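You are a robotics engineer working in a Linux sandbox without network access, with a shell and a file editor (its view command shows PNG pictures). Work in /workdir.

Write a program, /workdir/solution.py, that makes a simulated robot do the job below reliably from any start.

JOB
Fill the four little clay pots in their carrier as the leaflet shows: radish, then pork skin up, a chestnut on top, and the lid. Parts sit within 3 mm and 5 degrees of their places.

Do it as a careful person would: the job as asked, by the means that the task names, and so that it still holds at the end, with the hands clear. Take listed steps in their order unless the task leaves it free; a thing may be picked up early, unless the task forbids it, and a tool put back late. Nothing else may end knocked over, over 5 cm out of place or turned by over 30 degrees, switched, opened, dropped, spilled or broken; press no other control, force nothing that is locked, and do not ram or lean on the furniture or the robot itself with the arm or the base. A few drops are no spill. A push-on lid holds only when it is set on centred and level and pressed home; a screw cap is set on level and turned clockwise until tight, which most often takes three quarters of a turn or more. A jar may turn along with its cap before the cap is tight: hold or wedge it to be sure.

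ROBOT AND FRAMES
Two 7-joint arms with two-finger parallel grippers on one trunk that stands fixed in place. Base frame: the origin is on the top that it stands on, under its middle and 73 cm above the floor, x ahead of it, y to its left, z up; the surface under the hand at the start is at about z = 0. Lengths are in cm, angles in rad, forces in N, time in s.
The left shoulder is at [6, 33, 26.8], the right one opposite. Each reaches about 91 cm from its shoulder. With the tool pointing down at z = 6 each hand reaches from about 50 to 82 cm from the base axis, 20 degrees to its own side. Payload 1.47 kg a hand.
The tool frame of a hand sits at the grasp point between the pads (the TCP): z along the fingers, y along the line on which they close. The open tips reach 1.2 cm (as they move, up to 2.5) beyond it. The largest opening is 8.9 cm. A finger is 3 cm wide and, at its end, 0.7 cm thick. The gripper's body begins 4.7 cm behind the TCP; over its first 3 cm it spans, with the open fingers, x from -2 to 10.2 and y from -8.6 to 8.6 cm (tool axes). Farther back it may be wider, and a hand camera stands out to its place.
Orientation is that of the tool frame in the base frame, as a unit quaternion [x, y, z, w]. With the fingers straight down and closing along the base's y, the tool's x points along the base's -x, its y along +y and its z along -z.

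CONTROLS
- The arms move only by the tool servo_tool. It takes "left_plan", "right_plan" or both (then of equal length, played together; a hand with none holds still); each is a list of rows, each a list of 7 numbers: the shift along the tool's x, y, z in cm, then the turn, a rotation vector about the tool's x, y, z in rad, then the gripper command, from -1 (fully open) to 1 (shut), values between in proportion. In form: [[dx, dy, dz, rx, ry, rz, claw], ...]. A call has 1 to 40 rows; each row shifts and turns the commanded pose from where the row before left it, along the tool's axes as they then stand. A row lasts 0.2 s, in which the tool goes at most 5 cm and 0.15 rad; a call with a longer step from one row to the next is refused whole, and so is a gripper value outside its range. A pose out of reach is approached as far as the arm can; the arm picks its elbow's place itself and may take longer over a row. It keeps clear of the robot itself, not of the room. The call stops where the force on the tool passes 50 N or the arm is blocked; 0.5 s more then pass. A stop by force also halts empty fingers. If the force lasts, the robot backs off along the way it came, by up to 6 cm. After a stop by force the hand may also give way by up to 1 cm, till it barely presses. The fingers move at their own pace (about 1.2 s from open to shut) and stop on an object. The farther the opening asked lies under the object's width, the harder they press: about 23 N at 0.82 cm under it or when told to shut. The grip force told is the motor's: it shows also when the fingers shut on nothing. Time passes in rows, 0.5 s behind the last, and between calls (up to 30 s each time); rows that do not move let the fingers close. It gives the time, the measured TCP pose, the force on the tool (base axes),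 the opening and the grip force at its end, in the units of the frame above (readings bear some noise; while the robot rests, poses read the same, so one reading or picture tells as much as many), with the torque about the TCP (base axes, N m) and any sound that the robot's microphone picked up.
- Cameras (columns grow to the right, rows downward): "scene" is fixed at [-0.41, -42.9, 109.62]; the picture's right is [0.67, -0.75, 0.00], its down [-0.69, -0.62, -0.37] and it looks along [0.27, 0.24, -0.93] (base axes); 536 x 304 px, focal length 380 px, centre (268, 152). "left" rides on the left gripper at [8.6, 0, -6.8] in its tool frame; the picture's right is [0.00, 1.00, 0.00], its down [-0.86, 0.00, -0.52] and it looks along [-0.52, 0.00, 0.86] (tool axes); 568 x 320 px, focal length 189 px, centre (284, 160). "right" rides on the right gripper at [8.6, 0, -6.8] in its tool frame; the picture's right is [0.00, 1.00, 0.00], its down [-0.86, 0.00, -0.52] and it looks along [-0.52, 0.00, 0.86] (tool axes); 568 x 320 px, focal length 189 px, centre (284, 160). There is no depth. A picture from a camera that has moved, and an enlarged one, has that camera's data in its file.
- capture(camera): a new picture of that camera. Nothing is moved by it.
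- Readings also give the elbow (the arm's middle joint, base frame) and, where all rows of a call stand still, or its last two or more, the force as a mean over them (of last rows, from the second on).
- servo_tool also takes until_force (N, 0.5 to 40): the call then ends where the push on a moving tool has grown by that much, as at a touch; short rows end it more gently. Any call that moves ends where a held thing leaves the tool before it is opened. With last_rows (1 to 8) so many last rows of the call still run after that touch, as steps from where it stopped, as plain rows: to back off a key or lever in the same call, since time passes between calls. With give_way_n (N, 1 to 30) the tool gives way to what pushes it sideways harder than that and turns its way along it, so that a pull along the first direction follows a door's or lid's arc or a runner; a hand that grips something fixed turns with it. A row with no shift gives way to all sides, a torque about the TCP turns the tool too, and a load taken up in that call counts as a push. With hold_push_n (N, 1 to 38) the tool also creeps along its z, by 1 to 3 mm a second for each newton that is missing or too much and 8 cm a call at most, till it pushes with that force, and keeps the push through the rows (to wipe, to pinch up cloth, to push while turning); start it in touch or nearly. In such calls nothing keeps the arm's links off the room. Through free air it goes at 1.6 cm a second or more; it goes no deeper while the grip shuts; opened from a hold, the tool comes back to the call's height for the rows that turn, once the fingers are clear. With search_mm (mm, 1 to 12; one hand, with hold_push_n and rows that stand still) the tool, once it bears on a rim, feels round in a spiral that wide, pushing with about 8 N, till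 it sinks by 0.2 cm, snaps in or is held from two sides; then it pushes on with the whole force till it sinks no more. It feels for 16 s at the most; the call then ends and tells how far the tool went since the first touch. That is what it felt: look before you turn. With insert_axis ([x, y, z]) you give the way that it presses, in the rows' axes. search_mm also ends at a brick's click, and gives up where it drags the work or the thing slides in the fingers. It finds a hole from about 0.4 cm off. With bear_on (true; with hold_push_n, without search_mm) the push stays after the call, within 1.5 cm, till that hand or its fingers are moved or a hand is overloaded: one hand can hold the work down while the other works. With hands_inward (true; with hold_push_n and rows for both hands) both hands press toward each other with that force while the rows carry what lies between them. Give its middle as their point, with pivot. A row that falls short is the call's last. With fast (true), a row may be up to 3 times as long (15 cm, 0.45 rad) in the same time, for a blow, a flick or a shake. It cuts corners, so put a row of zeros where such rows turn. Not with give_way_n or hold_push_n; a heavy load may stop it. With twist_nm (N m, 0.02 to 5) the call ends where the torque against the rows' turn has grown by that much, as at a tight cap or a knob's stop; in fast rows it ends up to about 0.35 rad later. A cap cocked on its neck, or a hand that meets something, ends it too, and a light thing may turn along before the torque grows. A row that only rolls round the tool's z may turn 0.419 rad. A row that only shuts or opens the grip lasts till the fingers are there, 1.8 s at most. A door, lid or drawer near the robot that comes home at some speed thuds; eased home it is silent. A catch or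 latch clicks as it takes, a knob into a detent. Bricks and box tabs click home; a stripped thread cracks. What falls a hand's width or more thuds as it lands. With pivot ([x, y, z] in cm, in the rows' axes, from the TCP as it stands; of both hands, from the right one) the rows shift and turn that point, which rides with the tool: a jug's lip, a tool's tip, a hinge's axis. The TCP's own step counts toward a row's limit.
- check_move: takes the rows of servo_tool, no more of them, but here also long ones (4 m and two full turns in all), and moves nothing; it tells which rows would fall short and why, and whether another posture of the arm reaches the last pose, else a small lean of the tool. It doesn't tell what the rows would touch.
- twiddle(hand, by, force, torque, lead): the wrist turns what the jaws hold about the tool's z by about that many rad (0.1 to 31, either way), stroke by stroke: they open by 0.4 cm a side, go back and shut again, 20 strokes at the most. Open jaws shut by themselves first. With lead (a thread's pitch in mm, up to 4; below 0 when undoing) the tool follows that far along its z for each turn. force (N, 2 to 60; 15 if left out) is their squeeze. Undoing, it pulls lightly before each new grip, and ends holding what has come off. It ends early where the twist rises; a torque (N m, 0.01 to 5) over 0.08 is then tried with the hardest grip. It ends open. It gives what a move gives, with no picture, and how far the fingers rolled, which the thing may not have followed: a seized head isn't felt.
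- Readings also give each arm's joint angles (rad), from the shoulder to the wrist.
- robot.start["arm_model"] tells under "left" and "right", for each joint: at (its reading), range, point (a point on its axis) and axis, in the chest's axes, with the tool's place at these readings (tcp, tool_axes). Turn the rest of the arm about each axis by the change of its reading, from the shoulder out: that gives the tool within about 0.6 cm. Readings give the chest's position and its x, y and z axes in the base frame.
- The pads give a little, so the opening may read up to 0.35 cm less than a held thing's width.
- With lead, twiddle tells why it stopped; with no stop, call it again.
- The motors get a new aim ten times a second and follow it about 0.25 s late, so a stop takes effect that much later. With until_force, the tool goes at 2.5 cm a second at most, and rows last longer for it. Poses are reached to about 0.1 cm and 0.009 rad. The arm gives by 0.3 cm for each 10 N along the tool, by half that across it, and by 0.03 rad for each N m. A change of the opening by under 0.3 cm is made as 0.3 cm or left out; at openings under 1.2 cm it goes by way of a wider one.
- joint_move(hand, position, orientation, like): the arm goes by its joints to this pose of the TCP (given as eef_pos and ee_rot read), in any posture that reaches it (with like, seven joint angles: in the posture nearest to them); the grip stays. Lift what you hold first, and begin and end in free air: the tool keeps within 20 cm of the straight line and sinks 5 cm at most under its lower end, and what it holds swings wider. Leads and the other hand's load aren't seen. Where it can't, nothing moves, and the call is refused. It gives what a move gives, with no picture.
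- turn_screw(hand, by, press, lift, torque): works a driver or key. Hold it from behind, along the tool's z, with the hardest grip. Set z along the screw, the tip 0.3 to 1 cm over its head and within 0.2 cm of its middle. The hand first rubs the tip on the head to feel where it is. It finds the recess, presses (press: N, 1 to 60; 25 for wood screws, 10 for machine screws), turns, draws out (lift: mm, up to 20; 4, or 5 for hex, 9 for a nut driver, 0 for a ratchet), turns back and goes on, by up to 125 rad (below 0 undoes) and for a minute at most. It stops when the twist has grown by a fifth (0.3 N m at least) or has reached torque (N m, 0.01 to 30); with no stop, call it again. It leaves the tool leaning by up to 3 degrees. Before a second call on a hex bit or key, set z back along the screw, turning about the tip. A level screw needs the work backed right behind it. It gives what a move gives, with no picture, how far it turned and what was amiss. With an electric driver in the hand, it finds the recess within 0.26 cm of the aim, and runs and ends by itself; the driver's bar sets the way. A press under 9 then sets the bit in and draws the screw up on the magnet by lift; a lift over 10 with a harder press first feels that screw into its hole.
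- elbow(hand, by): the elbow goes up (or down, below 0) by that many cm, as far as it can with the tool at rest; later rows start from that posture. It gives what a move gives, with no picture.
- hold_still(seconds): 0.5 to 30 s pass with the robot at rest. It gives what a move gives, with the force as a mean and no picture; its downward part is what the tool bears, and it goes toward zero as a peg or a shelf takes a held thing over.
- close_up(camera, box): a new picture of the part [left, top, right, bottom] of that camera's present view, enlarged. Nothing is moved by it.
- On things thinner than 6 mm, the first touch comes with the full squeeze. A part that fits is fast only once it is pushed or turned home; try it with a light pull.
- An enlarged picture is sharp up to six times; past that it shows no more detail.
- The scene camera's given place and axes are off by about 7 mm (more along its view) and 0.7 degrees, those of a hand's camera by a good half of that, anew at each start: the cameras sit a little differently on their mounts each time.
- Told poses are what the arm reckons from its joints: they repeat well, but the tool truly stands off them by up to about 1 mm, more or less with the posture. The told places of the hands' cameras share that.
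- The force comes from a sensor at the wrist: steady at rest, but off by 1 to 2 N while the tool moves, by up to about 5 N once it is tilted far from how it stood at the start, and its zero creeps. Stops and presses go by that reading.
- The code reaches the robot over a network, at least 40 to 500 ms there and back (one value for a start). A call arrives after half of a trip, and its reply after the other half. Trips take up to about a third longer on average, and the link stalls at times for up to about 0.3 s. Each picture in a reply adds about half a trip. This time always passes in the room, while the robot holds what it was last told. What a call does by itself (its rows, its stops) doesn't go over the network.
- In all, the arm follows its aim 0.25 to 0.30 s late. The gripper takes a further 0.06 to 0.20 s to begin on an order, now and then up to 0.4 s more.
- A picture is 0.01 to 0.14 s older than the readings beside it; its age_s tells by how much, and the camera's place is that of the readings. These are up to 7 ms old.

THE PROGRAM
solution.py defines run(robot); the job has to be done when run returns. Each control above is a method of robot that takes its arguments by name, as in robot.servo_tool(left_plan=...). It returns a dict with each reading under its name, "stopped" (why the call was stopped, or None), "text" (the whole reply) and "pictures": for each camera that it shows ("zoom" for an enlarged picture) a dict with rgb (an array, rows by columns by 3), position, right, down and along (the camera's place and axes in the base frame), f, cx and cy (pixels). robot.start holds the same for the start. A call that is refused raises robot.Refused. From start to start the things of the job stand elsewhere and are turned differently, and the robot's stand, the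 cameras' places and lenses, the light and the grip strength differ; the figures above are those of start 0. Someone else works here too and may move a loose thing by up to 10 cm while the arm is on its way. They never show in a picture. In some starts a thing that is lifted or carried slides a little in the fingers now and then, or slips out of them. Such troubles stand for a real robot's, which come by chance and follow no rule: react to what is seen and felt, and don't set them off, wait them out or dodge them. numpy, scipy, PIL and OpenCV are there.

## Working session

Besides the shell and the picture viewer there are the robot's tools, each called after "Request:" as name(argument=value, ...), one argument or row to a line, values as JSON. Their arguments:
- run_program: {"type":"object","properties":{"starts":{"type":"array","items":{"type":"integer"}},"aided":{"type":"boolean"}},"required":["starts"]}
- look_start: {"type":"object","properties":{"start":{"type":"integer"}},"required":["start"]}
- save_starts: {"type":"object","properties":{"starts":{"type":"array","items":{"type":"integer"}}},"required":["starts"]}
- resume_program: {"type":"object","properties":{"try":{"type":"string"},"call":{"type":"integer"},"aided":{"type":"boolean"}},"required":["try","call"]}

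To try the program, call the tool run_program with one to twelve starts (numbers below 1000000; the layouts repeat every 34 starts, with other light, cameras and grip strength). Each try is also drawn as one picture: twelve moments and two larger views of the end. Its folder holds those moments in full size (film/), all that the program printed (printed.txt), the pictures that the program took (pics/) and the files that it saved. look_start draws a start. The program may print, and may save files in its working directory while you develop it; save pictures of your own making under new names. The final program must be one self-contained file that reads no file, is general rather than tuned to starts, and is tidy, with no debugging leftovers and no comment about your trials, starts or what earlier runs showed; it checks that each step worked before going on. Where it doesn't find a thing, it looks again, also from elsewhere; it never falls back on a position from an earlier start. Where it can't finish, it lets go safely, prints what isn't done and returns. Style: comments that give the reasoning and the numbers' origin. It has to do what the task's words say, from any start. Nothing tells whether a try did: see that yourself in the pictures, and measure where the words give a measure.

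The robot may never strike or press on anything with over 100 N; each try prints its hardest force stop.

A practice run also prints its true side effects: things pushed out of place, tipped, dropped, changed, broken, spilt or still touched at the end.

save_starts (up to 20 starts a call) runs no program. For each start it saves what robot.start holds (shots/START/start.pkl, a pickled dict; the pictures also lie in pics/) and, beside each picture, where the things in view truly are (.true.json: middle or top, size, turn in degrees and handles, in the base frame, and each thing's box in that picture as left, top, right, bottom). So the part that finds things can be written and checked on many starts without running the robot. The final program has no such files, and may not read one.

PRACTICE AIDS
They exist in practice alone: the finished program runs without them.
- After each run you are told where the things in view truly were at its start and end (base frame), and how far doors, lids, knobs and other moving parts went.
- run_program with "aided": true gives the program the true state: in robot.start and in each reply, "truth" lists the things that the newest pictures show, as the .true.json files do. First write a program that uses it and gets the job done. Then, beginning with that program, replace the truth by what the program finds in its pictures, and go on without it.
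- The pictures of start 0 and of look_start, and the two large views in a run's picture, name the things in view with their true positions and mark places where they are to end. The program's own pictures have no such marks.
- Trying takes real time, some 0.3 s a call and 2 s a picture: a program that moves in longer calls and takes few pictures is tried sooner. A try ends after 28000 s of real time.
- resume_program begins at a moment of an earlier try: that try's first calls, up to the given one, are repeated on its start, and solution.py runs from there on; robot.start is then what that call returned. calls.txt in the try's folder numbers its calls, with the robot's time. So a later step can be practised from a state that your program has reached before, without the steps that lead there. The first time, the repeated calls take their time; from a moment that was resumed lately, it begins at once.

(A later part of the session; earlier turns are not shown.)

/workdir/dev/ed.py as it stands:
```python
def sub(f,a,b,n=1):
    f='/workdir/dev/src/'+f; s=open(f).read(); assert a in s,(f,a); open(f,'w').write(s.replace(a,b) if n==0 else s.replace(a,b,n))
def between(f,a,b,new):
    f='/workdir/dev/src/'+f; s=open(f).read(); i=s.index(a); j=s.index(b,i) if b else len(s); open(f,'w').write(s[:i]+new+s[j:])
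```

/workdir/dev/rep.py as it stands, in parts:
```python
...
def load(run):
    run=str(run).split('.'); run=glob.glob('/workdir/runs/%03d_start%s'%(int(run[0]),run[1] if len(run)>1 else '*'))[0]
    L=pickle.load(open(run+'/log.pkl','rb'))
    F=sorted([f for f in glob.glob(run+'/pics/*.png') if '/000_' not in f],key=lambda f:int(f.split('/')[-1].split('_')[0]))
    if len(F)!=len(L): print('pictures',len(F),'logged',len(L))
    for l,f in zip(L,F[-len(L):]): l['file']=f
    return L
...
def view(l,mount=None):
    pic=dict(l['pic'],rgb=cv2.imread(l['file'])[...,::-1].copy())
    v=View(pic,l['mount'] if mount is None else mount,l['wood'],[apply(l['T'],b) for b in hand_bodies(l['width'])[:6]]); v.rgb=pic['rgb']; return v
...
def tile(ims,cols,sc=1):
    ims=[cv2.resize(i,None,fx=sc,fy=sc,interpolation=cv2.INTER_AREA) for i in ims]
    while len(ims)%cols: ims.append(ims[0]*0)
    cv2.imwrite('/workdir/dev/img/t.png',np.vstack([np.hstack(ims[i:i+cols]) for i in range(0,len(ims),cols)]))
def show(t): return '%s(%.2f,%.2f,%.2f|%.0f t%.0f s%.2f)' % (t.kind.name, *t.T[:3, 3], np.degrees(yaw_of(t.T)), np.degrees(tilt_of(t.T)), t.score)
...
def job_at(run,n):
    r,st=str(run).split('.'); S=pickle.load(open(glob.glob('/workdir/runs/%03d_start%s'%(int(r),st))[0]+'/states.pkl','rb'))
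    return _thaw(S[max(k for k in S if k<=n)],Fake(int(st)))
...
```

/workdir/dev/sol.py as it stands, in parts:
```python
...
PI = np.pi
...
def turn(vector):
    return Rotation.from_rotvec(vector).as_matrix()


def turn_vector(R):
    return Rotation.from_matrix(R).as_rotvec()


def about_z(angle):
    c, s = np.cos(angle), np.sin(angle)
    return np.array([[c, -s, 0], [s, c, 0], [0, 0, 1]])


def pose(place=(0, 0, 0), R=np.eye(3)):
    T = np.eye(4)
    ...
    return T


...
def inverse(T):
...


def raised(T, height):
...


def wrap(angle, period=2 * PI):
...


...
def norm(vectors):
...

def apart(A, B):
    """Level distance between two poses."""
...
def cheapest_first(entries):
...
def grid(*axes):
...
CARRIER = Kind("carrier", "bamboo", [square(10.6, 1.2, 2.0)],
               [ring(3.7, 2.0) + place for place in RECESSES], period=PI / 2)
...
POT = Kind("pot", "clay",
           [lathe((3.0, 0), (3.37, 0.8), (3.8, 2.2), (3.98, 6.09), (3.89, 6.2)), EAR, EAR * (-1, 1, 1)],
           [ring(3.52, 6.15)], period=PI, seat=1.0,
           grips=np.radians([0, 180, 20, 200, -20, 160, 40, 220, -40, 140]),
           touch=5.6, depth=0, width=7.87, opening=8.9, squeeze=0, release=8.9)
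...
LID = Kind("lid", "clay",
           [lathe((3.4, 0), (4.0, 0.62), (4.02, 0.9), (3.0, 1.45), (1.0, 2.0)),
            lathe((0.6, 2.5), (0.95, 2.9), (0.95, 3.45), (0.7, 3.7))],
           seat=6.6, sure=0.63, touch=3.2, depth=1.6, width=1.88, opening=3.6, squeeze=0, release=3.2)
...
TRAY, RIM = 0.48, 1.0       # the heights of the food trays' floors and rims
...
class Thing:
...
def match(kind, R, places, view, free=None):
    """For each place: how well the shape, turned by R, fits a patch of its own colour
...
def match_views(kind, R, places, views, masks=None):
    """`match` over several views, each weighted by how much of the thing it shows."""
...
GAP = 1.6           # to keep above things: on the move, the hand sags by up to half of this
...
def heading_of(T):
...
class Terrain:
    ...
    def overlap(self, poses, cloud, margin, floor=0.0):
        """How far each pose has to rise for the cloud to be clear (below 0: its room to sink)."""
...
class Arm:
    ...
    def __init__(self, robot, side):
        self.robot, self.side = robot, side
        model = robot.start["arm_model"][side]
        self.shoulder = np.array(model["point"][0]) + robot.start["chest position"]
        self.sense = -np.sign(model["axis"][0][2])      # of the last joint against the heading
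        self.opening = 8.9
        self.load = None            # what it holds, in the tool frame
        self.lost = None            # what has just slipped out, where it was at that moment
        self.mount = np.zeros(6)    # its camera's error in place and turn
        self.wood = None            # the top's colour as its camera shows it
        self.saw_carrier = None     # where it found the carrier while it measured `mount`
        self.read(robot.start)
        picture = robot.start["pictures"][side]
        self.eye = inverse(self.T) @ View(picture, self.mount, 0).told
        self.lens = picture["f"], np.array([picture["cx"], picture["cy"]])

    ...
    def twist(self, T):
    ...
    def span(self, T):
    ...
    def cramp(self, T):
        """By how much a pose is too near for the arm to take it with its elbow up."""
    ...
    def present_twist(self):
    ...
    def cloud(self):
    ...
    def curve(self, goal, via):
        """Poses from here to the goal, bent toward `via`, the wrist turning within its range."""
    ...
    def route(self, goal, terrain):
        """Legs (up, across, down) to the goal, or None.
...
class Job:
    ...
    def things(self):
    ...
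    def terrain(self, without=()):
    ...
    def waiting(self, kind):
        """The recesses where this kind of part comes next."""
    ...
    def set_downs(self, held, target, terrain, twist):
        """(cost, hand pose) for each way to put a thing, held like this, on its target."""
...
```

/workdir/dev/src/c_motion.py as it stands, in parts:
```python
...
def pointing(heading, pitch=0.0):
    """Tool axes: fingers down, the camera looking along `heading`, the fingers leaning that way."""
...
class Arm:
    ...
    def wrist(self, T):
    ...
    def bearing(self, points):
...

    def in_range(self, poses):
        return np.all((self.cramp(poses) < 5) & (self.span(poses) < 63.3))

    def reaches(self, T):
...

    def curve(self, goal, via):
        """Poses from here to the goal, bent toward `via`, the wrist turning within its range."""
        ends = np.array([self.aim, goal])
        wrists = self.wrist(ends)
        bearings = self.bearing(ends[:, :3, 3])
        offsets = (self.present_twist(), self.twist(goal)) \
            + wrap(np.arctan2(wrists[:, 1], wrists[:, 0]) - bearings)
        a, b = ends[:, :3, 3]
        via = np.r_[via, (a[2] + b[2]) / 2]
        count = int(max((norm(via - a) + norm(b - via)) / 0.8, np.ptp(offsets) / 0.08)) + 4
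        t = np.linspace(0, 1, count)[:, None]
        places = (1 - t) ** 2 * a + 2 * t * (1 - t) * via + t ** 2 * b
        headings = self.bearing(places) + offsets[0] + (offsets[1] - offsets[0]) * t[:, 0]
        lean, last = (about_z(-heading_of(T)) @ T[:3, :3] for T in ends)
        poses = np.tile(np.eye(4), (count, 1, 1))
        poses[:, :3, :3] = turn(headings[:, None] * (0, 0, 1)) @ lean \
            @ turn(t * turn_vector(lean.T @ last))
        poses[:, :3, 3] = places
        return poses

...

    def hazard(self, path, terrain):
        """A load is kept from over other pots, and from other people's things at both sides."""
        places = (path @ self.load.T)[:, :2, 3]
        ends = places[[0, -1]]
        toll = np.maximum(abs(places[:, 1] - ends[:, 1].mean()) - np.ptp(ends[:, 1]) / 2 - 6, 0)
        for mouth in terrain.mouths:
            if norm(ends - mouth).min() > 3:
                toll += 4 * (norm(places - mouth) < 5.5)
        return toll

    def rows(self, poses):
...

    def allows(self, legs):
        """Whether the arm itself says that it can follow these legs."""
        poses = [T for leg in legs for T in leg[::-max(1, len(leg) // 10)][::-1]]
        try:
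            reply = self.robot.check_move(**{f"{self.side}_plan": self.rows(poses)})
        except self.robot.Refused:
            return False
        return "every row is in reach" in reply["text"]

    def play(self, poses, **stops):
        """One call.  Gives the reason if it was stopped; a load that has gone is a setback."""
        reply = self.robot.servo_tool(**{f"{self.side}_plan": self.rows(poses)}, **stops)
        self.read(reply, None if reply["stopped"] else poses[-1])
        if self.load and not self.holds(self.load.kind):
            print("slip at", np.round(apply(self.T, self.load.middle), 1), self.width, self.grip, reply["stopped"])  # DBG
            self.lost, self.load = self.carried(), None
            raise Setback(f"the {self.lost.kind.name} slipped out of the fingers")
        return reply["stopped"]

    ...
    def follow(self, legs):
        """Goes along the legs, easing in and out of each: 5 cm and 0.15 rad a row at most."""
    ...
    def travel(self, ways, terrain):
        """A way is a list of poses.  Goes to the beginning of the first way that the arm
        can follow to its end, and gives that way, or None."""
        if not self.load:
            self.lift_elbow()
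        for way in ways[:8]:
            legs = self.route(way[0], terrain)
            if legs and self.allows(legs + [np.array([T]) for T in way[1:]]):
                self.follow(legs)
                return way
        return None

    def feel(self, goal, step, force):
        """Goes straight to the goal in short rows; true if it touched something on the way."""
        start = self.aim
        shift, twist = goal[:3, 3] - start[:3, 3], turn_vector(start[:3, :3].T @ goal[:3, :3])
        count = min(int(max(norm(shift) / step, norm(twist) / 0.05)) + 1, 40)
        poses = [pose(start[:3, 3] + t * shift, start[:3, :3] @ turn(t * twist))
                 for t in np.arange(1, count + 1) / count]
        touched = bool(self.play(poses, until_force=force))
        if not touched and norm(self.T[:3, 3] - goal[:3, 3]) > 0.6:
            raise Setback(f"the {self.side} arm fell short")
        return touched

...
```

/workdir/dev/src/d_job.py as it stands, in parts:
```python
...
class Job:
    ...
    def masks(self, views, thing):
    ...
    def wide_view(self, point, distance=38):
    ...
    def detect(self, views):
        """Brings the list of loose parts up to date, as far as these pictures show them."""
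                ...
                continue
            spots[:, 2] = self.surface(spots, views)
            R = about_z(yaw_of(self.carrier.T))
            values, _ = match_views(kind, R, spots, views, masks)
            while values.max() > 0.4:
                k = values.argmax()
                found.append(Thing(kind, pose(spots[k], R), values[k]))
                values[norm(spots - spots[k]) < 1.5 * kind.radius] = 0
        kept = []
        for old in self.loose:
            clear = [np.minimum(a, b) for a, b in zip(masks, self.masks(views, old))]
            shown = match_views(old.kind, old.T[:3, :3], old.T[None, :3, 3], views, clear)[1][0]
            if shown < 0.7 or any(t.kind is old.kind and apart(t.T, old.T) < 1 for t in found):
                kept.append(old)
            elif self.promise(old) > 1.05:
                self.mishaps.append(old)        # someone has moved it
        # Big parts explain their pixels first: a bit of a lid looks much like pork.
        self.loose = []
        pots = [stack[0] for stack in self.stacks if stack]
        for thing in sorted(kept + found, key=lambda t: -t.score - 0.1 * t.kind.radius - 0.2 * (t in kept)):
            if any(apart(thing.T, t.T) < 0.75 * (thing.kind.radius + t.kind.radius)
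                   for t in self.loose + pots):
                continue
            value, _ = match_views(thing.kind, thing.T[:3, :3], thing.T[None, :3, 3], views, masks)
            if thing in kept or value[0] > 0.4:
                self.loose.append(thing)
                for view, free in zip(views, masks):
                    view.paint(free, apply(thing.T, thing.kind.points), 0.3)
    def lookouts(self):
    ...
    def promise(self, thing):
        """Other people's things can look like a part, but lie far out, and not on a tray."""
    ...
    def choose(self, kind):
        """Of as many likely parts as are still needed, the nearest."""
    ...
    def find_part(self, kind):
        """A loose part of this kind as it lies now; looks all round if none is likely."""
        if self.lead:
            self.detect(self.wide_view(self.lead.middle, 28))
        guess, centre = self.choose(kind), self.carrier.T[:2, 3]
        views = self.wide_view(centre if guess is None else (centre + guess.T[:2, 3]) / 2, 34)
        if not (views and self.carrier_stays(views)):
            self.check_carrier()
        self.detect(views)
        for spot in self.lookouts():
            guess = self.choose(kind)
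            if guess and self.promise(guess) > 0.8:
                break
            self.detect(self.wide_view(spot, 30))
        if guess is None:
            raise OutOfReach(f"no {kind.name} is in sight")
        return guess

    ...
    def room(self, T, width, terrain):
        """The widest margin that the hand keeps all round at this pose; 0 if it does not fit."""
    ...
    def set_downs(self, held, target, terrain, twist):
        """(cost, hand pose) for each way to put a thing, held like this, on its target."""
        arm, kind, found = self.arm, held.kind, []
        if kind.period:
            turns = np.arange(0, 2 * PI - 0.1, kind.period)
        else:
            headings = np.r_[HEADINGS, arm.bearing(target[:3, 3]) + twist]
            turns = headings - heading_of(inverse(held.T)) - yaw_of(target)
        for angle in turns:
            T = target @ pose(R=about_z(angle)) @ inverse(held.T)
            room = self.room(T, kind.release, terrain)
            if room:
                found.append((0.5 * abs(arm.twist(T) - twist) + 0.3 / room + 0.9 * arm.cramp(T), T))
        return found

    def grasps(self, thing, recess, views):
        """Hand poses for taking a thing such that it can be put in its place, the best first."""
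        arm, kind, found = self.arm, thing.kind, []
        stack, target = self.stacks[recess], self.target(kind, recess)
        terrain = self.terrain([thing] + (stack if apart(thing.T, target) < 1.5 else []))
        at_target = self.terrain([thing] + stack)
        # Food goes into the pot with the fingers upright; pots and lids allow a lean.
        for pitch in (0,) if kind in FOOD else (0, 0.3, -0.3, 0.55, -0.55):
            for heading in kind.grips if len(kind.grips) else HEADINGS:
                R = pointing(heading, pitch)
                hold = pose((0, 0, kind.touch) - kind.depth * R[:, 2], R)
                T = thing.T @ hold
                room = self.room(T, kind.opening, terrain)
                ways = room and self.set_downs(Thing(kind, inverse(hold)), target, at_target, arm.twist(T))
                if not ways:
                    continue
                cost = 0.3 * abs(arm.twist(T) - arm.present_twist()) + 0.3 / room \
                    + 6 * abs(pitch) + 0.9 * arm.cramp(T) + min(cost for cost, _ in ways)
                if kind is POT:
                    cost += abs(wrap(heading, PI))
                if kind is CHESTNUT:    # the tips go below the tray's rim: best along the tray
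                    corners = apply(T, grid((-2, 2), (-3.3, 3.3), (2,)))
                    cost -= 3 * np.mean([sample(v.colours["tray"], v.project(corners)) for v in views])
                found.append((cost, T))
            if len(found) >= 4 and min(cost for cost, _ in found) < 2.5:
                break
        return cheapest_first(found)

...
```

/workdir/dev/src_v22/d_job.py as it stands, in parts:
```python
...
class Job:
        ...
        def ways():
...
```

```bash
cd /workdir; grep -n -v "^   pic" runs/030_start24/log.txt | sed -n 1,60p | cut -c1-260; cat dev/thaw.py dev/mkresume.py dev/exp_go.py dev/ed.py dev/sum.sh
```

```text
1:carrier [ 30.9  -10.15 -95.44   1.88]
2:leaflet [54.04 -9.54  1.29]
3:mount left [ 0.111  -0.4086 -0.0265  0.0047 -0.0082  0.012 ] [ 30.19 -10.15] -96.31010552173821 0.9766042780748663
4:mount right [-0.108  -0.0277 -0.441  -0.0029  0.0088  0.0046] [ 30.1  -10.16] -96.25444773684531 0.9931880108991825
5:== pot 61 94.5
6:stays carrier(30.25,-10.18,-0.00|-96 t0 s0.94) moved 0.06 -0.0
7:examine pot(21.50,8.46,0.00|-96 t0 s0.81) pot(21.52,8.58,0.04|-7 t0 s0.86)
8:gripped pot 7.88 23.7 at [21.52  8.56  5.56]
9:held pot [ 0.14  0.01 -0.15] score 0.75
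10:stays carrier(30.22,-10.14,0.03|-96 t0 s0.83) moved 0.03 -0.1
11:touch True [0.02 0.02 0.02]
12:placed pot(34.94,-15.92,1.06|-96 t0 s0.83) shift 0.15 yaw 0.4 
13:== pot 89 142.4
14:stays carrier(30.23,-10.16,0.02|-96 t0 s0.91) moved 0.04 -0.1
15:examine pot(37.00,11.96,0.00|-95 t0 s0.82) pot(36.48,11.86,0.08|-2 t0 s0.87)
16:gripped pot 7.88 23.3 at [36.51 11.89  5.57]
17:held pot [ 0.09 -0.01 -0.09] score 0.81
18:stays carrier(30.23,-10.20,-0.00|-97 t0 s0.68) moved 0.06 -0.5
19:touch True [0.08 0.04 0.02]
20:placed pot(24.67,-14.64,1.03|-96 t0 s0.77) shift 0.24 yaw 0.6 CORRECT
21:gripped pot 7.88 24.1 at [ 24.63 -14.69   6.59]
22:held pot [ 0.12 -0.01 -0.08] score 0.73
23:stays carrier(30.19,-10.17,-0.01|-96 t0 s0.81) moved 0.02 -0.1
24:touch True [ 0.   -0.04  0.03]
25:placed pot(24.47,-14.81,1.02|-97 t0 s0.83) shift 0.05 yaw 0.3 
26:== pot 132 208.7
27:stays carrier(30.28,-10.20,0.01|-96 t0 s0.92) moved 0.10 -0.0
28:examine pot(9.00,16.96,0.00|-95 t0 s0.68) pot(8.58,16.83,0.06|55 t0 s0.88)
29:gripped pot 7.85 23.5 at [ 8.56 16.79  5.63]
30:held pot [ 0.02 -0.   -0.05] score 0.68
31:SETBACK 147 Trying again: found no way to bring the pot to its place
32:== pot 151 238.4
33:   CHECK 152 left hand would fall short: row 9, 10, 11, 12, 13, 14, 15 (row 9: the arm would meet the robot's body; short by 4.6 cm and 0.227 rad; another posture of the arm reaches the last pose)
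34:SETBACK 152 Trying again: could not park the left arm
35:== pot 152 238.4
36:   CHECK 153 left hand would fall short: row 9, 10, 11, 12, 13, 14, 15 (row 9: the arm would meet the robot's body; short by 4.6 cm and 0.227 rad; another posture of the arm reaches the last pose)
37:SETBACK 153 Trying again: could not park the left arm
38:== pot 153 238.4
39:   CHECK 154 left hand would fall short: row 9, 10, 11, 12, 13, 14, 15 (row 9: the arm would meet the robot's body; short by 4.6 cm and 0.227 rad; another posture of the arm reaches the last pose)
40:SETBACK 154 Trying again: could not park the left arm
41:== pot 154 238.4
42:   CHECK 155 left hand would fall short: row 9, 10, 11, 12, 13, 14, 15 (row 9: the arm would meet the robot's body; short by 4.6 cm and 0.227 rad; another posture of the arm reaches the last pose)
43:SETBACK 155 Trying again: could not park the left arm
44:== pot 155 238.4
45:   CHECK 156 left hand would fall short: row 9, 10, 11, 12, 13, 14, 15 (row 9: the arm would meet the robot's body; short by 4.6 cm and 0.227 rad; another posture of the arm reaches the last pose)
46:SETBACK 156 Trying again: could not park the left arm
47:== pot 156 238.4
48:   CHECK 157 left hand would fall short: row 9, 10, 11, 12, 13, 14, 15 (row 9: the arm would meet the robot's body; short by 4.6 cm and 0.227 rad; another posture of the arm reaches the last pose)
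49:SETBACK 157 Trying again: could not park the left arm
50:== pot 157 238.4
51:   CHECK 158 left hand would fall short: row 9, 10, 11, 12, 13, 14, 15 (row 9: the arm would meet the robot's body; short by 4.6 cm and 0.227 rad; another posture of the arm reaches the last pose)
52:SETBACK 158 Trying again: could not park the left arm
53:== pot 158 238.4
54:   CHECK 159 left hand would fall short: row 9, 10, 11, 12, 13, 14, 15 (row 9: the arm would meet the robot's body; short by 4.6 cm and 0.227 rad; another posture of the arm reaches the last pose)
55:SETBACK 159 Trying again: could not park the left arm
56:== pot 159 238.4
57:   CHECK 160 left hand would fall short: row 9, 10, 11, 12, 13, 14, 15 (row 9: the arm would meet the robot's body; short by 4.6 cm and 0.227 rad; another posture of the arm reaches the last pose)
58:SETBACK 160 Trying again: could not park the left arm
59:== pot 160 238.4
60:   CHECK 161 left hand would fall short: row 9, 10, 11, 12, 13, 14, 15 (row 9: the arm would meet the robot's body; short by 4.6 cm and 0.227 rad; another posture of the arm reaches the last pose)
def _thaw(state, robot):
    K = {k.name: k for k in STEPS + [CARRIER]}; made = {}
    arms = {s: Arm.__new__(Arm) for s in ('left', 'right')}
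    def dec(x):
        if not isinstance(x, tuple): return x
        if x[0] == 'T': return made.setdefault(x[1], Thing(K[x[2]], np.array(x[3]), x[4]))
        if x[0] == 'K': return K[x[1]]
        if x[0] == 'A': return arms[x[1]]
        if x[0] == 'N': return np.array(x[1])
        if x[0] == 'C': return Counter({dec(k): v for k, v in x[1]})
        if x[0] == 'D': return {k: dec(v) for k, v in x[1]}
        return dict(list=list, tuple=tuple, set=set)[x[0]](dec(v) for v in x[1])
    d = dec(state); init = Arm.__init__; Arm.__init__ = lambda *a: None
    job = Job(robot); Arm.__init__ = init
    job.__dict__.update(d['job']); job.arms = arms
    for s, a in arms.items(): a.__dict__.update(d[s]); a.robot = robot
    return job
# mkresume.py RUN.START CALL exp.py -> solution.py that restores the job's state at the last step at or before CALL
import sys,pickle,subprocess,glob
r,s=sys.argv[1].split('.'); run=glob.glob('/workdir/runs/%03d_start%s'%(int(r),s))[0]
S=pickle.load(open(run+'/states.pkl','rb')); n=max(k for k in S if k<=int(sys.argv[2]))
src=open('/workdir/dev/thaw.py').read()+'''
_STATE = %r
def run(robot):
    robot.n = %d; job = _thaw(_STATE, robot)
    experiment(job)
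'''%(S[n],n)
open('/workdir/dev/_res.py','w').write(src+open(sys.argv[3]).read())
subprocess.run(['/workdir/dev/build.sh','dev','/workdir/dev/_res.py'])
print('resume',run.split('/')[-1],'at call',n)
def experiment(job):
    job.work(); job.leave(); job.report()
def sub(f,a,b,n=1):
    f='/workdir/dev/src/'+f; s=open(f).read(); assert a in s,(f,a); open(f,'w').write(s.replace(a,b) if n==0 else s.replace(a,b,n))
def between(f,a,b,new):
    f='/workdir/dev/src/'+f; s=open(f).read(); i=s.index(a); j=s.index(b,i) if b else len(s); open(f,'w').write(s[:i]+new+s[j:])
#!/bin/bash
# sum.sh RUN : the notable lines of each start
for d in $(ls -d /workdir/runs/$(printf %03d $1)_start* | sort -t t -k3 -n); do echo "--- $(basename $d) $(grep -c CHECK $d/log.txt) checks | $(grep '^done' $d/log.txt)"; grep -E "SETBACK|CORRECT|slip at|missing|Held up|Error|ALARM|stays [0-9]|SOUND|Not done" $d/log.txt | cut -c1-130 | head -${2:-8}; done
```

```bash
cd /workdir; grep -n -B6 -A6 "no way" runs/030_start16/log.txt | cut -c1-220; echo; grep -n -B2 -A2 "CHECK\|SETBACK" runs/030_start23/log.txt | cut -c1-240 | head -60
```

```text
10-stays carrier(30.98,-21.00,0.01|-90 t0 s0.78) moved 0.02 0.1
11-touch True [-0.   -0.06  0.04]
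12-placed pot(25.83,-26.11,1.05|-90 t0 s0.88) shift 0.10 yaw 0.4 
13-== pot 90 129.2
14-stays carrier(30.95,-20.99,-0.04|-90 t0 s0.91) moved 0.04 -0.0
15-examine pot(15.00,-2.15,0.00|-90 t0 s0.83) pot(15.04,-2.18,0.07|-31 t0 s0.88)
16:SETBACK 99 Trying again: found no way to take the pot
17-== pot 99 137.5
18-stays carrier(30.98,-21.17,-0.06|-90 t0 s0.89) moved 0.07 -0.0
19-examine pot(15.04,-2.18,0.00|-31 t0 s0.88) pot(15.01,-2.34,0.06|149 t0 s0.90)
20-gripped pot 7.83 23.8 at [15.01 -2.36  5.53]
21-held pot [ 0.09  0.01 -0.15] score 0.82
22-stays carrier(30.93,-21.10,-0.01|-90 t0 s0.82) moved 0.02 -0.0
--
34-stays carrier(30.99,-21.01,0.02|-90 t0 s0.93) moved 0.01 -0.0
35-touch True [-0.04  0.06 -0.01]
36-placed pot(36.18,-15.68,1.05|-90 t0 s0.88) shift 0.14 yaw 0.2 
37-== pot 169 242.2
38-stays carrier(31.00,-20.97,-0.00|-90 t0 s0.87) moved 0.04 0.2
39-examine pot(8.00,11.35,0.00|-90 t0 s0.71) pot(8.35,11.04,0.06|-95 t0 s0.91)
40:SETBACK 179 Trying again: found no way to take the pot
41-== pot 179 252.4
42-stays carrier(30.96,-21.16,-0.10|-90 t0 s0.90) moved 0.05 -0.1
43-   CHECK 190 right hand would fall short: row 14, 15, 16 (row 14: the arm would meet the other arm; short by 0.7 cm and 0.035 rad; no clear posture reaches the last pose from here; it does with the tool turned by [0.0
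44-   CHECK 191 right hand would fall short: row 15, 16 (row 15: the arm would meet the other arm; short by 0.7 cm and 0.035 rad; no clear posture reaches the last pose from here; it does with the tool turned by [0.07, 0
45-examine pot(8.35,11.04,0.00|-95 t0 s0.91) pot(8.30,10.87,0.06|85 t0 s0.91)
46-gripped pot 7.89 23.5 at [ 8.3  10.83  5.57]
--
147-placed chestnut(25.89,-15.93,5.70|-87 t0 s0.94) shift 0.16 yaw 3.1 
148-== chestnut 459 655.7
149-stays carrier(30.88,-21.10,-0.12|-90 t0 s0.76) moved 0.06 0.1
150-examine chestnut(37.50,-62.15,0.48|-90 t0 s0.84) chestnut(37.51,-61.94,0.42|-53 t0 s0.89)
151-gripped chestnut 2.61 4.8 at [ 37.49 -61.93   3.24]
152-held chestnut [ 0.08 -0.    0.04] score 0.84
153:SETBACK 475 Trying again: found no way to bring the chestnut to its place
154-== chestnut 479 683.4
155-stays carrier(30.96,-21.01,0.02|-90 t0 s0.39) moved 0.03 0.1
156-stays carrier(31.02,-20.98,-0.23|-90 t0 s0.88) moved 0.04 0.1
157:SETBACK 488 Trying again: found no way to look at the chestnut
158-== chestnut 488 703.0
159-stays carrier(30.96,-21.12,-0.09|-90 t0 s0.67) moved 0.03 -0.1
160-examine chestnut(37.67,-61.97,0.49|-53 t0 s0.89) chestnut(37.62,-61.96,0.39|-52 t0 s0.90)
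161-gripped chestnut 2.61 4.7 at [ 37.56 -61.98   3.2 ]
162-held chestnut [0.03 0.   0.04] score 0.85
163-stays carrier(30.91,-21.10,-0.02|-90 t0 s0.84) moved 0.03 0.2

201-placed lid(26.95,-15.21,6.58|-89 t1 s0.81) shift 0.08 yaw 0.0 
202-== lid 608 875.4
203:   CHECK 610 right hand would fall short: row 14 (row 14: the arm would meet the robot's body; short by 0.9 cm and 0.035 rad; another posture of the arm reaches the last pose)
204:   CHECK 611 right hand would fall short: row 14 (row 14: the arm would meet the robot's body; short by 3.2 cm and 0.14 rad; another posture of the arm reaches the last pose)
205:   CHECK 612 right hand would fall short: row 9 (row 9: the arm would meet the robot's body; short by 1.1 cm and 0.07 rad; another posture of the arm reaches the last pose)
206:   CHECK 613 right hand would fall short: row 9 (row 9: the arm would meet the robot's body; short by 2.2 cm and 0.14 rad; another posture of the arm reaches the last pose)
207:   CHECK 614 right hand would fall short: row 8 (row 8: the arm would meet the robot's body; short by 1.7 cm and 0.14 rad; another posture of the arm reaches the last pose)
208:   CHECK 615 right hand would fall short: row 8 (row 8: the arm would meet the robot's body; short by 1.0 cm and 0.087 rad; another posture of the arm reaches the last pose)
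209:   CHECK 616 right hand would fall short: row 8 (row 8: the arm would meet the robot's body; short by 2.2 cm and 0.209 rad; another posture of the arm reaches the last pose)
210:   CHECK 617 right hand would fall short: row 7 (row 7: the arm would meet the robot's body; short by 1.0 cm and 0.105 rad; another posture of the arm reaches the last pose)
211:SETBACK 620 Trying again: the right arm did not get there (None)
212-== lid 620 880.6
213-   pic 624 elbow [-11. -13.  40.]
```

```bash
cd /workdir/dev; cat src/*.py > sol.py; cat > t1.py <<'E'
from rep import *
for run,n in (('30.24',147),('30.16',475)):
    job=job_at(run,n); arm=job.arm; kind=arm.load.kind
    print(run,'aim',np.round(arm.aim[:3,3],1),'heading',heading_of(arm.aim),'twist',arm.present_twist(),'shoulder',arm.shoulder,'span',arm.span(arm.aim),'cramp',arm.cramp(arm.aim))
    ter=job.terrain()
    print([show(t) for t in job.things()])
    for r in job.waiting(kind):
        stack,target=job.stacks[r],job.target(kind,r)
        top = max([CARRIER.height] + [t.T[2, 3] + t.kind.height for t in stack])
        sd=cheapest_first(job.set_downs(arm.load,target,job.terrain(stack),arm.present_twist()))
        for T in sd:
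            goal=raised(T,top+GAP-kind.seat)
            legs=arm.route(goal,ter)
            print(r,np.round(goal[:3,3],1),'twist %.2f'%arm.twist(goal),legs is not None)
            if legs is None:
                p=arm.curve(goal,(arm.aim[:2,3]+goal[:2,3])/2)
                print(np.round(ter.overlap(p,arm.cloud(),0.2,RIM)).astype(int)); print(np.round(arm.cramp(p),1)); print(np.round(arm.span(p)))
E
python3 t1.py
```

```text
30.24 aim [ 8.6 16.8  5.6] heading 0.25526330054398977 twist 2.2975901588419783 shoulder [ 6.   33.   26.78] span 14.902158924934438 cramp 0.09784107506556161
['carrier(30.19,-10.15,0.00|-96 t0 s0.00)', 'pot(34.94,-15.92,1.06|-96 t0 s0.83)', 'pot(24.47,-14.81,1.02|-97 t0 s0.83)', 'lid(28.00,-32.04,0.00|-96 t0 s0.84)', 'pot(31.50,25.46,0.00|-95 t0 s0.84)', 'lid(62.00,-39.54,0.00|-96 t0 s0.82)', 'lid(16.50,-27.54,0.00|-96 t0 s0.77)', 'chestnut(47.00,44.46,0.00|-96 t0 s0.99)', 'pork(48.50,-15.54,0.48|-96 t0 s0.94)', 'lid(30.00,-58.54,0.00|-96 t0 s0.73)', 'pork(48.50,-29.04,0.48|-96 t0 s0.88)', 'radish(48.00,1.96,0.48|-96 t0 s0.89)', 'radish(48.00,8.96,0.48|-96 t0 s0.89)', 'radish(48.50,15.96,0.48|-96 t0 s0.88)', 'pork(48.50,-22.54,0.48|-96 t0 s0.86)', 'chestnut(31.00,-49.04,0.48|-96 t0 s0.91)', 'chestnut(25.00,-49.54,0.48|-96 t0 s0.88)', 'radish(48.50,23.46,0.48|-96 t0 s0.83)', 'chestnut(37.00,-48.54,0.48|-96 t0 s0.85)', 'chestnut(42.50,-48.04,0.48|-96 t0 s0.83)', 'chestnut(40.50,41.96,0.00|-96 t0 s0.79)', 'pork(51.00,-10.04,0.00|-96 t0 s0.81)', 'pork(31.50,45.46,0.00|-95 t0 s0.56)', 'radish(25.00,-65.54,0.00|-96 t0 s0.53)', 'pork(15.00,-71.04,0.00|-96 t0 s0.51)', 'radish(35.00,-65.54,0.00|-96 t0 s0.45)']
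2 [36.  -5.5  9.2] twist 4.55 False
[  1   1 184 195 195 195 194 194 194 194 193 183   0   0   0   0   0   0
   0   0  -1  -1  -1  -1  -1  -1   0   0   0   0   0   0   0  -1  -1  -1
  -1  -1  -1  -1  -1  -1  -1  -1  -1  -1  -2  -2]
[0.1 0.  0.  0.  0.  0.  0.  0.  0.  0.  0.  0.  0.  0.  0.  0.  0.  0.
 0.  0.  0.  0.  0.  0.  0.  0.  0.  0.  0.  0.  0.  0.  0.  0.  0.  0.
 0.  0.  0.  0.  0.  0.  0.  0.  0.  0.  0.  0. ]
[15. 16. 17. 18. 20. 21. 22. 23. 24. 25. 26. 27. 29. 30. 31. 32. 33. 34.
 34. 35. 36. 37. 38. 38. 39. 39. 40. 41. 41. 41. 42. 42. 42. 42. 43. 43.
 43. 43. 43. 43. 43. 43. 43. 42. 42. 42. 42. 42.]
3 [25.6 -4.4  9.2] twist 2.12 False
[  1   1   1 184 185 193 194 194 194 194 194 194 194 194 194 193 193 193
 193 193 193 193 193 190 180 180 177  -1  -1  -1  -1  -1  -1  -1  -1  -1
  -2  -2]
[0.1 0.  0.  0.  0.  0.  0.  0.  0.  0.  0.  0.  0.  0.  0.  0.  0.  0.
 0.  0.  0.  0.  0.  0.  0.  0.  0.  0.  0.  0.  0.  0.  0.  0.  0.  0.
 0.  0. ]
[15. 15. 16. 17. 17. 18. 18. 19. 20. 20. 21. 22. 22. 23. 24. 24. 25. 26.
 26. 27. 28. 29. 29. 30. 31. 32. 32. 33. 34. 34. 35. 36. 37. 37. 38. 39.
 40. 40.]
3 [25.6 -4.4  9.2] twist 4.68 False
[  1   1 184 193 195 195 194 194 194 194 194 194 186 184   0   0   0   0
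   0  -1  -1  -1  -1  -1  -1  -1  -1  -1   0   0   0  -1  -1  -1  -1  -1
  -1  -1  -1  -1  -1  -1  -1  -2  -2]
[0.1 0.  0.  0.  0.  0.  0.  0.  0.  0.  0.  0.  0.  0.  0.  0.  0.  0.
 0.  0.  0.  0.  0.  0.  0.  0.  0.  0.  0.  0.  0.  0.  0.  0.  0.  0.
 0.  0.  0.  0.  0.  0.  0.  0.  0. ]
[15. 16. 17. 19. 20. 21. 22. 23. 24. 25. 26. 27. 28. 29. 30. 31. 32. 33.
 33. 34. 35. 35. 36. 36. 36. 37. 37. 37. 37. 37. 37. 37. 37. 37. 37. 37.
 36. 36. 36. 35. 35. 34. 34. 34. 33.]
30.16 aim [ 37.5 -61.9   3.3] heading 1.460773196751308 twist 2.203021700024428 shoulder [  5.99 -33.    26.79] span 35.20817504373858 cramp 0.0
['carrier(30.93,-21.12,0.00|-90 t0 s0.00)', 'pot(36.19,-26.29,1.05|-90 t0 s0.91)', 'radish(36.18,-26.33,1.60|-90 t0 s1.00)', 'pork(36.21,-26.29,3.10|-89 t0 s0.87)', 'pot(25.72,-26.16,1.07|-90 t0 s0.88)', 'radish(25.68,-26.30,1.60|-90 t0 s1.00)', 'pork(25.71,-26.19,3.10|-89 t0 s0.91)', 'pot(36.11,-15.81,1.06|-90 t0 s0.88)', 'radish(36.10,-15.78,1.60|-90 t0 s1.00)', 'pork(36.09,-15.91,3.10|-89 t0 s0.84)', 'pot(25.75,-15.86,1.06|-90 t0 s0.89)', 'radish(25.67,-15.78,1.60|-87 t0 s1.00)', 'pork(25.78,-15.78,3.10|-89 t0 s0.91)', 'chestnut(25.89,-15.93,5.70|-87 t0 s0.94)', 'lid(34.00,-37.65,0.00|-90 t0 s0.84)', 'lid(22.00,-41.15,0.00|-90 t0 s0.76)', 'lid(34.50,-49.15,0.00|-90 t0 s0.76)', 'chestnut(47.00,35.35,0.00|-90 t0 s0.98)', 'lid(20.00,-54.15,0.00|-90 t0 s0.73)', 'chestnut(49.50,-63.65,0.48|-90 t0 s0.87)', 'chestnut(38.50,34.35,0.00|-90 t0 s0.81)', 'chestnut(43.00,-63.15,0.48|-90 t0 s0.96)', 'chestnut(38.50,36.85,0.00|-90 t0 s0.71)', 'pork(31.00,32.85,0.00|-90 t0 s0.53)', 'radish(10.00,34.85,0.00|-90 t0 s0.49)', 'radish(25.00,-75.65,0.00|-90 t0 s0.46)', 'radish(29.00,-75.65,0.00|-90 t0 s0.45)', 'chestnut(41.00,34.85,0.00|-90 t0 s0.48)']
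0 [ 36.  -26.2  11.6] twist 0.59 True
1 [ 25.6 -26.1  11.6] twist 0.48 True
```

```bash
cd /workdir/dev; cat > e1.py <<'E'
from ed import *
f='c_motion.py'
between(f,'    def curve(self','    def hazard(','''    def curve(self, start, twist, goal, via):
        """Poses from start to goal, bent toward `via`, the wrist turning within its range."""
        ends = np.array([start, goal])
        wrists = self.wrist(ends)
        bearings = self.bearing(ends[:, :3, 3])
        offsets = (twist, self.twist(goal)) + wrap(np.arctan2(wrists[:, 1], wrists[:, 0]) - bearings)
        a, b = ends[:, :3, 3]
        via = np.r_[via, (a[2] + b[2]) / 2]
        count = int(max((norm(via - a) + norm(b - via)) / 0.8, np.ptp(offsets) / 0.08)) + 4
        t = np.linspace(0, 1, count)[:, None]
        places = (1 - t) ** 2 * a + 2 * t * (1 - t) * via + t ** 2 * b
        headings = self.bearing(places) + offsets[0] + (offsets[1] - offsets[0]) * t[:, 0]
        lean, last = (about_z(-heading_of(T)) @ T[:3, :3] for T in ends)
        poses = np.tile(np.eye(4), (count, 1, 1))
        poses[:, :3, :3] = turn(headings[:, None] * (0, 0, 1)) @ lean \\
            @ turn(t * turn_vector(lean.T @ last))
        poses[:, :3, 3] = places
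        return poses

    def crossing(self, start, twist, goal, terrain):
        """The best path from above the start to above the goal, or None.

        A load travels just above what lies in its way, and round tall things where it can,
        so that it has not far to fall.  The empty hand keeps well clear of everything."""
        cloud, middle = self.cloud(), (start[:2, 3] + goal[:2, 3]) / 2
        spread = np.linspace(-36, 36, 9) if apart(start, goal) > 3 else [0]
        vias = sorted(middle + grid(spread, spread), key=lambda via: norm(via - middle))
        for margin, gap in ((0.8, GAP) if self.load else (1.4, GAP + 0.6), (0.2, GAP)):
            best, least = None, np.inf
            for via in vias:
                path = self.curve(start, twist, goal, via)
                along = np.r_[0, np.cumsum(norm(np.diff(path[:, :2, 3], axis=0)))]
                if along[-1] > least or not self.in_range(path):
                    continue
                z = path[:, 2, 3].copy()
                need = z + terrain.overlap(path, cloud, margin, RIM) + gap
                if self.load:
                    z[1:-1] = z.min()
                    need = np.maximum(need, z)
                # No dips between obstacles.  The arm cuts corners by up to a row's length,
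                # so each climb ends 3 cm early, and none is steeper than 45 degrees.
                need = np.minimum(np.maximum.accumulate(need),
                                  np.maximum.accumulate(need[::-1])[::-1])
                need = (need - np.maximum(abs(along - along[:, None]) - 3, 0)).max(1)
                path[:, 2, 3] = np.maximum(z, need)
                toll = 1 + 3 * self.cramp(path) + (path[:, 2, 3] - z) * (0.4 if self.load else 0.05)
                if self.load:
                    toll += self.hazard(path, terrain)
                cost = np.sum(toll[1:] * np.diff(along))
                if cost < least and path[:, 2, 3].max() < 50 and self.in_range(path):
                    best, least = path, cost
            if best is not None:
                return best
        return None

    def route(self, stops, terrain):
        """Legs (up, across, ..., down) that pass over these poses and end at the last, or None."""
        start, twist, legs = self.aim, self.present_twist(), [[self.aim]]
        for goal in stops:
            path = self.crossing(start, twist, goal, terrain)
            if path is None:
                return None
            legs += [np.array([legs[-1][-1], path[0]]), path]
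            start, twist = goal, self.twist(goal)
        return legs[1:] + [np.array([legs[-1][-1], stops[-1]])]

    def stops(self, goal, detour):
        """Between the mast and the arms' feet there is no room to turn.  Detour 1 leaves and
        enters there straight from ahead; detour 2 also passes well in front of the shoulder."""
        def in_the_open(T, twist):
            out = pose(np.maximum(T[:3, 3], (27, -np.inf, 0)), T[:3, :3])
            twist += wrap(self.twist(out) - twist)
            out[:3, :3] = about_z(np.clip(twist, 0.5, 2 * PI - 0.5) - twist) @ out[:3, :3]
            return [out] * bool(T[0, 3] < 25)

        if detour == 0:
            return [goal]
        height = max(self.aim[2, 3], goal[2, 3])
        hub = pose((self.shoulder[0] + 32, self.shoulder[1], height),
                   pointing((self.present_twist() + self.twist(goal)) / 2))
        return in_the_open(self.aim, self.present_twist()) + [hub] * (detour == 2) \\
            + in_the_open(goal, self.twist(goal)) + [goal]

''')
between(f,'    def allows(self','    def play(','''    def allows(self, legs, then):
        """Whether the arm itself says that it can follow these legs, and then go on to some poses."""
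        # A call takes 40 rows: up to 4 crossings of 8, 5 steps up or down, and 3 more poses.
        poses = [leg[i] for leg in legs for i in np.unique(np.linspace(0, len(leg) - 1, 9).astype(int))[1:]]
        try:
            reply = self.robot.check_move(**{f"{self.side}_plan": self.rows(poses + then)})
        except self.robot.Refused:
            return False
        return "every row is in reach" in reply["text"]

''')
between(f,'        for way in ways[:8]:','    def feel(','''        for detour, way in itertools.product(range(3), ways[:8]):
            stops = self.stops(way[0], detour)
            legs = len(stops) > bool(detour) and self.route(stops, terrain)
            if legs and self.allows(legs, way[1:]):
                print("detour", detour) if detour else 0  # DBG
                self.follow(legs)
                return way
        return None

''')
f='d_job.py'
sub(f,'''                found.append((0.5 * abs(arm.twist(T) - twist) + 0.3 / room + 0.9 * arm.cramp(T), T))
''','''                found.append((0.5 * abs(arm.twist(T) - twist) + 0.3 / room + arm.strain(T), T))
''')
sub(f,"+ 6 * abs(pitch) + 0.9 * arm.cramp(T) +","+ 6 * abs(pitch) + arm.strain(T) +")
sub('c_motion.py','''    def in_range(self''','''    def strain(self, T):
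        """A cost for poses near the limits, where a small error may make them impossible."""
        return 0.9 * self.cramp(T) + 6 * max(abs(self.twist(T) - PI) - (PI - 0.6), 0)

    def in_range(self''')
E
PYTHONPATH=. python3 e1.py; cat src/*.py > sol.py; cat > t1.py <<'E'
from rep import *
import time
job=job_at('30.24',147); arm=job.arm; kind=arm.load.kind; ter=job.terrain()
for r in job.waiting(kind):
    stack,target=job.stacks[r],job.target(kind,r)
    top = max([CARRIER.height] + [t.T[2, 3] + t.kind.height for t in stack])
    for T in cheapest_first(job.set_downs(arm.load,target,job.terrain(stack),arm.present_twist())):
        goal=raised(T,top+GAP-kind.seat)
        for d in range(3):
            t0=time.time(); legs=arm.route(arm.stops(goal,d),ter)
            print(r,np.round(goal[:3,3],1),'twist %.2f'%arm.twist(goal),d,legs and [tuple(np.round(l[-1][:3,3]).astype(int).tolist()) for l in legs],'%.1f s'%(time.time()-t0))
# the pots that could not be taken
import re
for st in range(15,25):
    for line in open(glob.glob('/workdir/runs/030_start%d/log.txt'%st)[0]):
        m=re.match(r'SETBACK (\d+).*no way to take the pot',line)
        if not m: continue
        job=job_at('30.%d'%st,int(m[1])); arm=job.arm; thing=job.duds[-1]
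        recess=max(job.waiting(POT), key=lambda i: apart(job.target(POT, i), thing.T))
        G=job.grasps(thing,recess,[])
        print(st,m[1],arm.side,show(thing),'grasps',len(G))
        ter=job.terrain([thing]); at=job.terrain([thing])
        for pitch in (0,0.3,-0.3,0.55,-0.55):
            row=[]
            for h in POT.grips:
                R=pointing(h,pitch); hold=pose((0,0,POT.touch),R); T=thing.T@hold
                row.append('R' if not arm.reaches(T) else 'x' if not job.room(T,8.9,ter) else 'S' if not job.set_downs(Thing(POT,inverse(hold)),job.target(POT,recess),at,arm.twist(T)) else 'o')
            print('   ',pitch,''.join(row))
        for T in G[:4]:
            print('      ',[arm.route(arm.stops(raised(T,3.9),d),job.terrain()) is not None for d in range(3)])
E
python3 t1.py
```

```text
2 [36.  -5.5  9.2] twist 4.55 0 None 1.4 s
2 [36.  -5.5  9.2] twist 4.55 1 [(9, 17, 8), (27, 17, 8), (27, 17, 8), (36, -6, 9), (36, -6, 9)] 1.6 s
2 [36.  -5.5  9.2] twist 4.55 2 [(9, 17, 8), (27, 17, 8), (27, 17, 9), (38, 33, 9), (38, 33, 9), (36, -6, 9), (36, -6, 9)] 2.0 s
3 [25.6 -4.4  9.2] twist 2.12 0 None 1.4 s
3 [25.6 -4.4  9.2] twist 2.12 1 [(9, 17, 8), (27, 17, 8), (27, 17, 8), (26, -4, 9), (26, -4, 9)] 1.4 s
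3 [25.6 -4.4  9.2] twist 2.12 2 [(9, 17, 8), (27, 17, 8), (27, 17, 8), (38, 33, 9), (38, 33, 9), (26, -4, 9), (26, -4, 9)] 1.6 s
3 [25.6 -4.4  9.2] twist 4.68 0 None 1.4 s
3 [25.6 -4.4  9.2] twist 4.68 1 [(9, 17, 8), (27, 17, 8), (27, 17, 8), (26, -4, 9), (26, -4, 9)] 2.5 s
3 [25.6 -4.4  9.2] twist 4.68 2 [(9, 17, 8), (27, 17, 8), (27, 17, 8), (38, 33, 9), (38, 33, 9), (26, -4, 9), (26, -4, 9)] 2.4 s
16 99 left pot(15.04,-2.18,0.00|-31 t0 s0.88) grasps 6
    0 xoxoooxoRo
    0.3 xoxSxoxSRo
    -0.3 xxxxoxxxRx
    0.55 xoxSxoxSRo
    -0.55 oxoxoxoxRx
       [False, True, True]
       [False, True, True]
       [False, True, True]
       [False, True, True]
16 179 left pot(8.35,11.04,0.00|-95 t0 s0.91) grasps 3
    0 RxRxoxxxox
    0.3 RxRxRxRxox
    -0.3 RRRRxRxRxx
    0.55 RxRxRxRxRx
    -0.55 RRRRxRxRxR
       [False, True, True]
       [False, True, True]
       [False, True, True]
18 151 left pot(60.91,16.21,0.00|-56 t0 s0.81) grasps 1
    0 xxxxxxRxxx
    0.3 xxoxxxRxxx
    -0.3 xxRxxxRxxx
    0.55 xxSRxxRRxx
    -0.55 xxRxxxRxxx
       [False, False, True]
20 154 left pot(7.92,10.18,0.00|-86 t0 s0.88) grasps 2
    0 Rxxxxxxxox
    0.3 RxRxRxxxox
    -0.3 RRRRRRxxxx
    0.55 RxRxRxRxRx
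    -0.55 RRRRRRxRxR
       [False, True, True]
       [False, True, True]
```

```bash
cd /workdir/dev; cat > e2.py <<'E'
from ed import *
f='d_job.py'
between(f,'        kept = []\n','        # Big parts explain','''        kept = []
        for old in self.loose:
            clear = [np.minimum(a, b) for a, b in zip(masks, self.masks(views, old))]
            shown = match_views(old.kind, old.T[:3, :3], old.T[None, :3, 3], views, clear)[1][0]
            again = [t for t in found if t.kind is old.kind and apart(t.T, old.T) < 1]
            if shown < 0.8:
                kept.append(old)
            elif again:
                again[0].T = old.T              # which may have been measured from near by
            elif self.promise(old) > 1.05:
                self.mishaps.append(old)        # someone has moved it
''')
sub(f,'''        for spot in self.lookouts():
            guess = self.choose(kind)
            if guess and self.promise(guess) > 0.8:
                break
            self.detect(self.wide_view(spot, 30))
        if guess is None:
''','''        for spot in self.lookouts():
            guess = self.choose(kind)
            if guess and self.promise(guess) > 0.8:
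                break
            self.detect(self.wide_view(spot, 30))
        guess = self.choose(kind)
        if guess is None:
''')
E
PYTHONPATH=. python3 e2.py; cat src/*.py > sol.py; grep -n -v "^   pic" ../runs/030_start21/log.txt | sed -n 20,42p | cut -c1-160; cat > t2.py <<'E'
from rep import *
L=load('30.21')
for l in L:
    if l['n']<175 and l['point'] is None:
        ts=[t for t in things(l) if np.hypot(t.T[0,3]-34.2,t.T[1,3]-27.3)<5]
        print(l['n'],l['side'],'load' if l['load'] else '',[show(t) for t in ts])
E
python3 t2.py
```

```text
20:placed pot(34.01,-16.71,1.05|-95 t0 s0.77) shift 0.08 yaw 0.5 
21:== pot 116 180.5
22:stays carrier(29.33,-11.03,0.01|-95 t0 s0.93) moved 0.04 -0.1
23:examine pot(13.00,20.17,0.00|-96 t0 s0.77) pot(12.91,19.91,0.05|39 t0 s0.83)
24:gripped pot 7.85 28.0 at [12.88 19.95  5.65]
25:held pot [ 0.03  0.   -0.1 ] score 0.64
26:stays carrier(29.37,-10.97,-0.03|-95 t0 s0.80) moved 0.05 -0.1
27:touch True [-0.05  0.04  0.01]
28:placed pot(34.87,-6.32,1.05|-95 t0 s0.88) shift 0.15 yaw 0.5 
29:== pot 144 225.1
30:stays carrier(29.28,-11.05,0.00|-95 t0 s0.92) moved 0.09 -0.2
32:SETBACK 169 Trying again: no pot is in sight
33:== pot 169 258.5
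34:stays carrier(29.41,-11.00,-0.04|-95 t0 s0.81) moved 0.01 0.1
36:examine pot(34.00,27.67,0.00|-95 t0 s0.84) pot(34.23,27.34,0.09|67 t0 s0.84)
37:gripped pot 7.88 27.3 at [34.23 27.33  5.57]
39:held pot [-0.01  0.02 -0.11] score 0.74
40:stays carrier(29.40,-10.97,0.01|-95 t0 s0.84) moved 0.04 0.1
41:touch True [-0.   -0.05  0.04]
42:placed pot(24.69,-5.42,1.08|-95 t0 s0.85) shift 0.07 yaw 0.3 
43:== radish 219 339.7
44:stays carrier(29.32,-11.05,-0.07|-96 t0 s0.71) moved 0.06 -0.7
45:examine radish(48.50,1.17,0.48|-96 t0 s0.88) radish(47.95,1.63,0.56|-97 t0 s0.98)
8 left  []
29 left  ['pork(35.00,26.17,0.00|-96 t0 s0.56)']
32 left  ['pork(35.00,26.17,0.00|-96 t0 s0.56)']
37 right  ['pot(34.00,27.17,0.00|-95 t0 s0.83)']
59 right  ['pot(34.00,27.17,0.00|-95 t0 s0.83)']
62 right  ['pot(34.00,27.17,0.00|-95 t0 s0.83)']
67 left  ['pot(34.00,27.17,0.00|-95 t0 s0.83)']
81 left load ['pot(34.00,27.17,0.00|-95 t0 s0.83)']
93 left  ['pot(34.00,27.17,0.00|-95 t0 s0.83)']
107 left load ['pot(34.00,27.17,0.00|-95 t0 s0.83)']
119 left  ['pot(34.00,27.17,0.00|-95 t0 s0.83)']
135 left load ['pot(34.00,27.17,0.00|-95 t0 s0.83)']
147 left  ['pot(34.00,27.17,0.00|-95 t0 s0.83)']
150 left  ['pork(34.00,26.17,0.00|-95 t0 s0.68)', 'pork(37.00,30.17,0.00|-95 t0 s0.53)']
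153 left  ['pork(34.00,26.17,0.00|-95 t0 s0.68)', 'pork(37.00,30.17,0.00|-95 t0 s0.53)']
157 left  ['lid(34.50,27.67,0.00|-95 t0 s0.72)']
160 left  ['lid(33.00,25.67,0.00|-95 t0 s0.78)']
163 left  ['lid(33.00,25.67,0.00|-95 t0 s0.78)']
166 left  ['lid(33.00,25.67,0.00|-95 t0 s0.78)']
169 left  ['lid(33.00,25.67,0.00|-95 t0 s0.78)']
```

```bash
cd /workdir/dev; cat > t2.py <<'E'
from rep import *
L=load('30.21'); job=job_at('30.21',144)
for l in L:
    if 144<l['n']<169 and l['point'] is None:
        v=view(l); job.arm.T=l['T']
        pot=[t for t in job.loose if np.hypot(t.T[0,3]-34.2,t.T[1,3]-27.3)<5]
        P=np.array([[34.2,27.3,0]]); sc={k.name:np.round([x[0] for x in match_views(k,np.eye(3),P,[v])],2).tolist() for k in (POT,LID)}
        job.detect([v])
        ts=[t for t in job.loose if np.hypot(t.T[0,3]-34.2,t.T[1,3]-27.3)<5]
        print(l['n'],sc,[show(t) for t in ts],len(job.mishaps))
E
python3 t2.py; python3 rep.py 30.21 2 1 147 150 153 157
```

```text
147 {'pot': [0.78, 0.71], 'lid': [0.29, 0.79]} ['pot(34.00,27.17,0.00|-95 t0 s0.83)'] 10
150 {'pot': [0.43, 0.46], 'lid': [0.14, 0.46]} ['pot(34.00,27.17,0.00|-95 t0 s0.83)'] 10
153 {'pot': [0.62, 0.46], 'lid': [0.44, 0.71]} ['pot(34.00,27.17,0.00|-95 t0 s0.83)'] 11
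157 {'pot': [0.81, 1.0], 'lid': [0.44, 1.0]} ['lid(33.00,25.67,0.00|-95 t0 s0.78)'] 11
160 {'pot': [0.0, 0.0], 'lid': [0.0, 0.0]} ['lid(33.00,25.67,0.00|-95 t0 s0.78)'] 12
163 {'pot': [0.0, 0.0], 'lid': [0.0, 0.0]} ['lid(33.00,25.67,0.00|-95 t0 s0.78)'] 12
166 {'pot': [0.0, 0.0], 'lid': [0.0, 0.0]} ['lid(33.00,25.67,0.00|-95 t0 s0.78)'] 12
```

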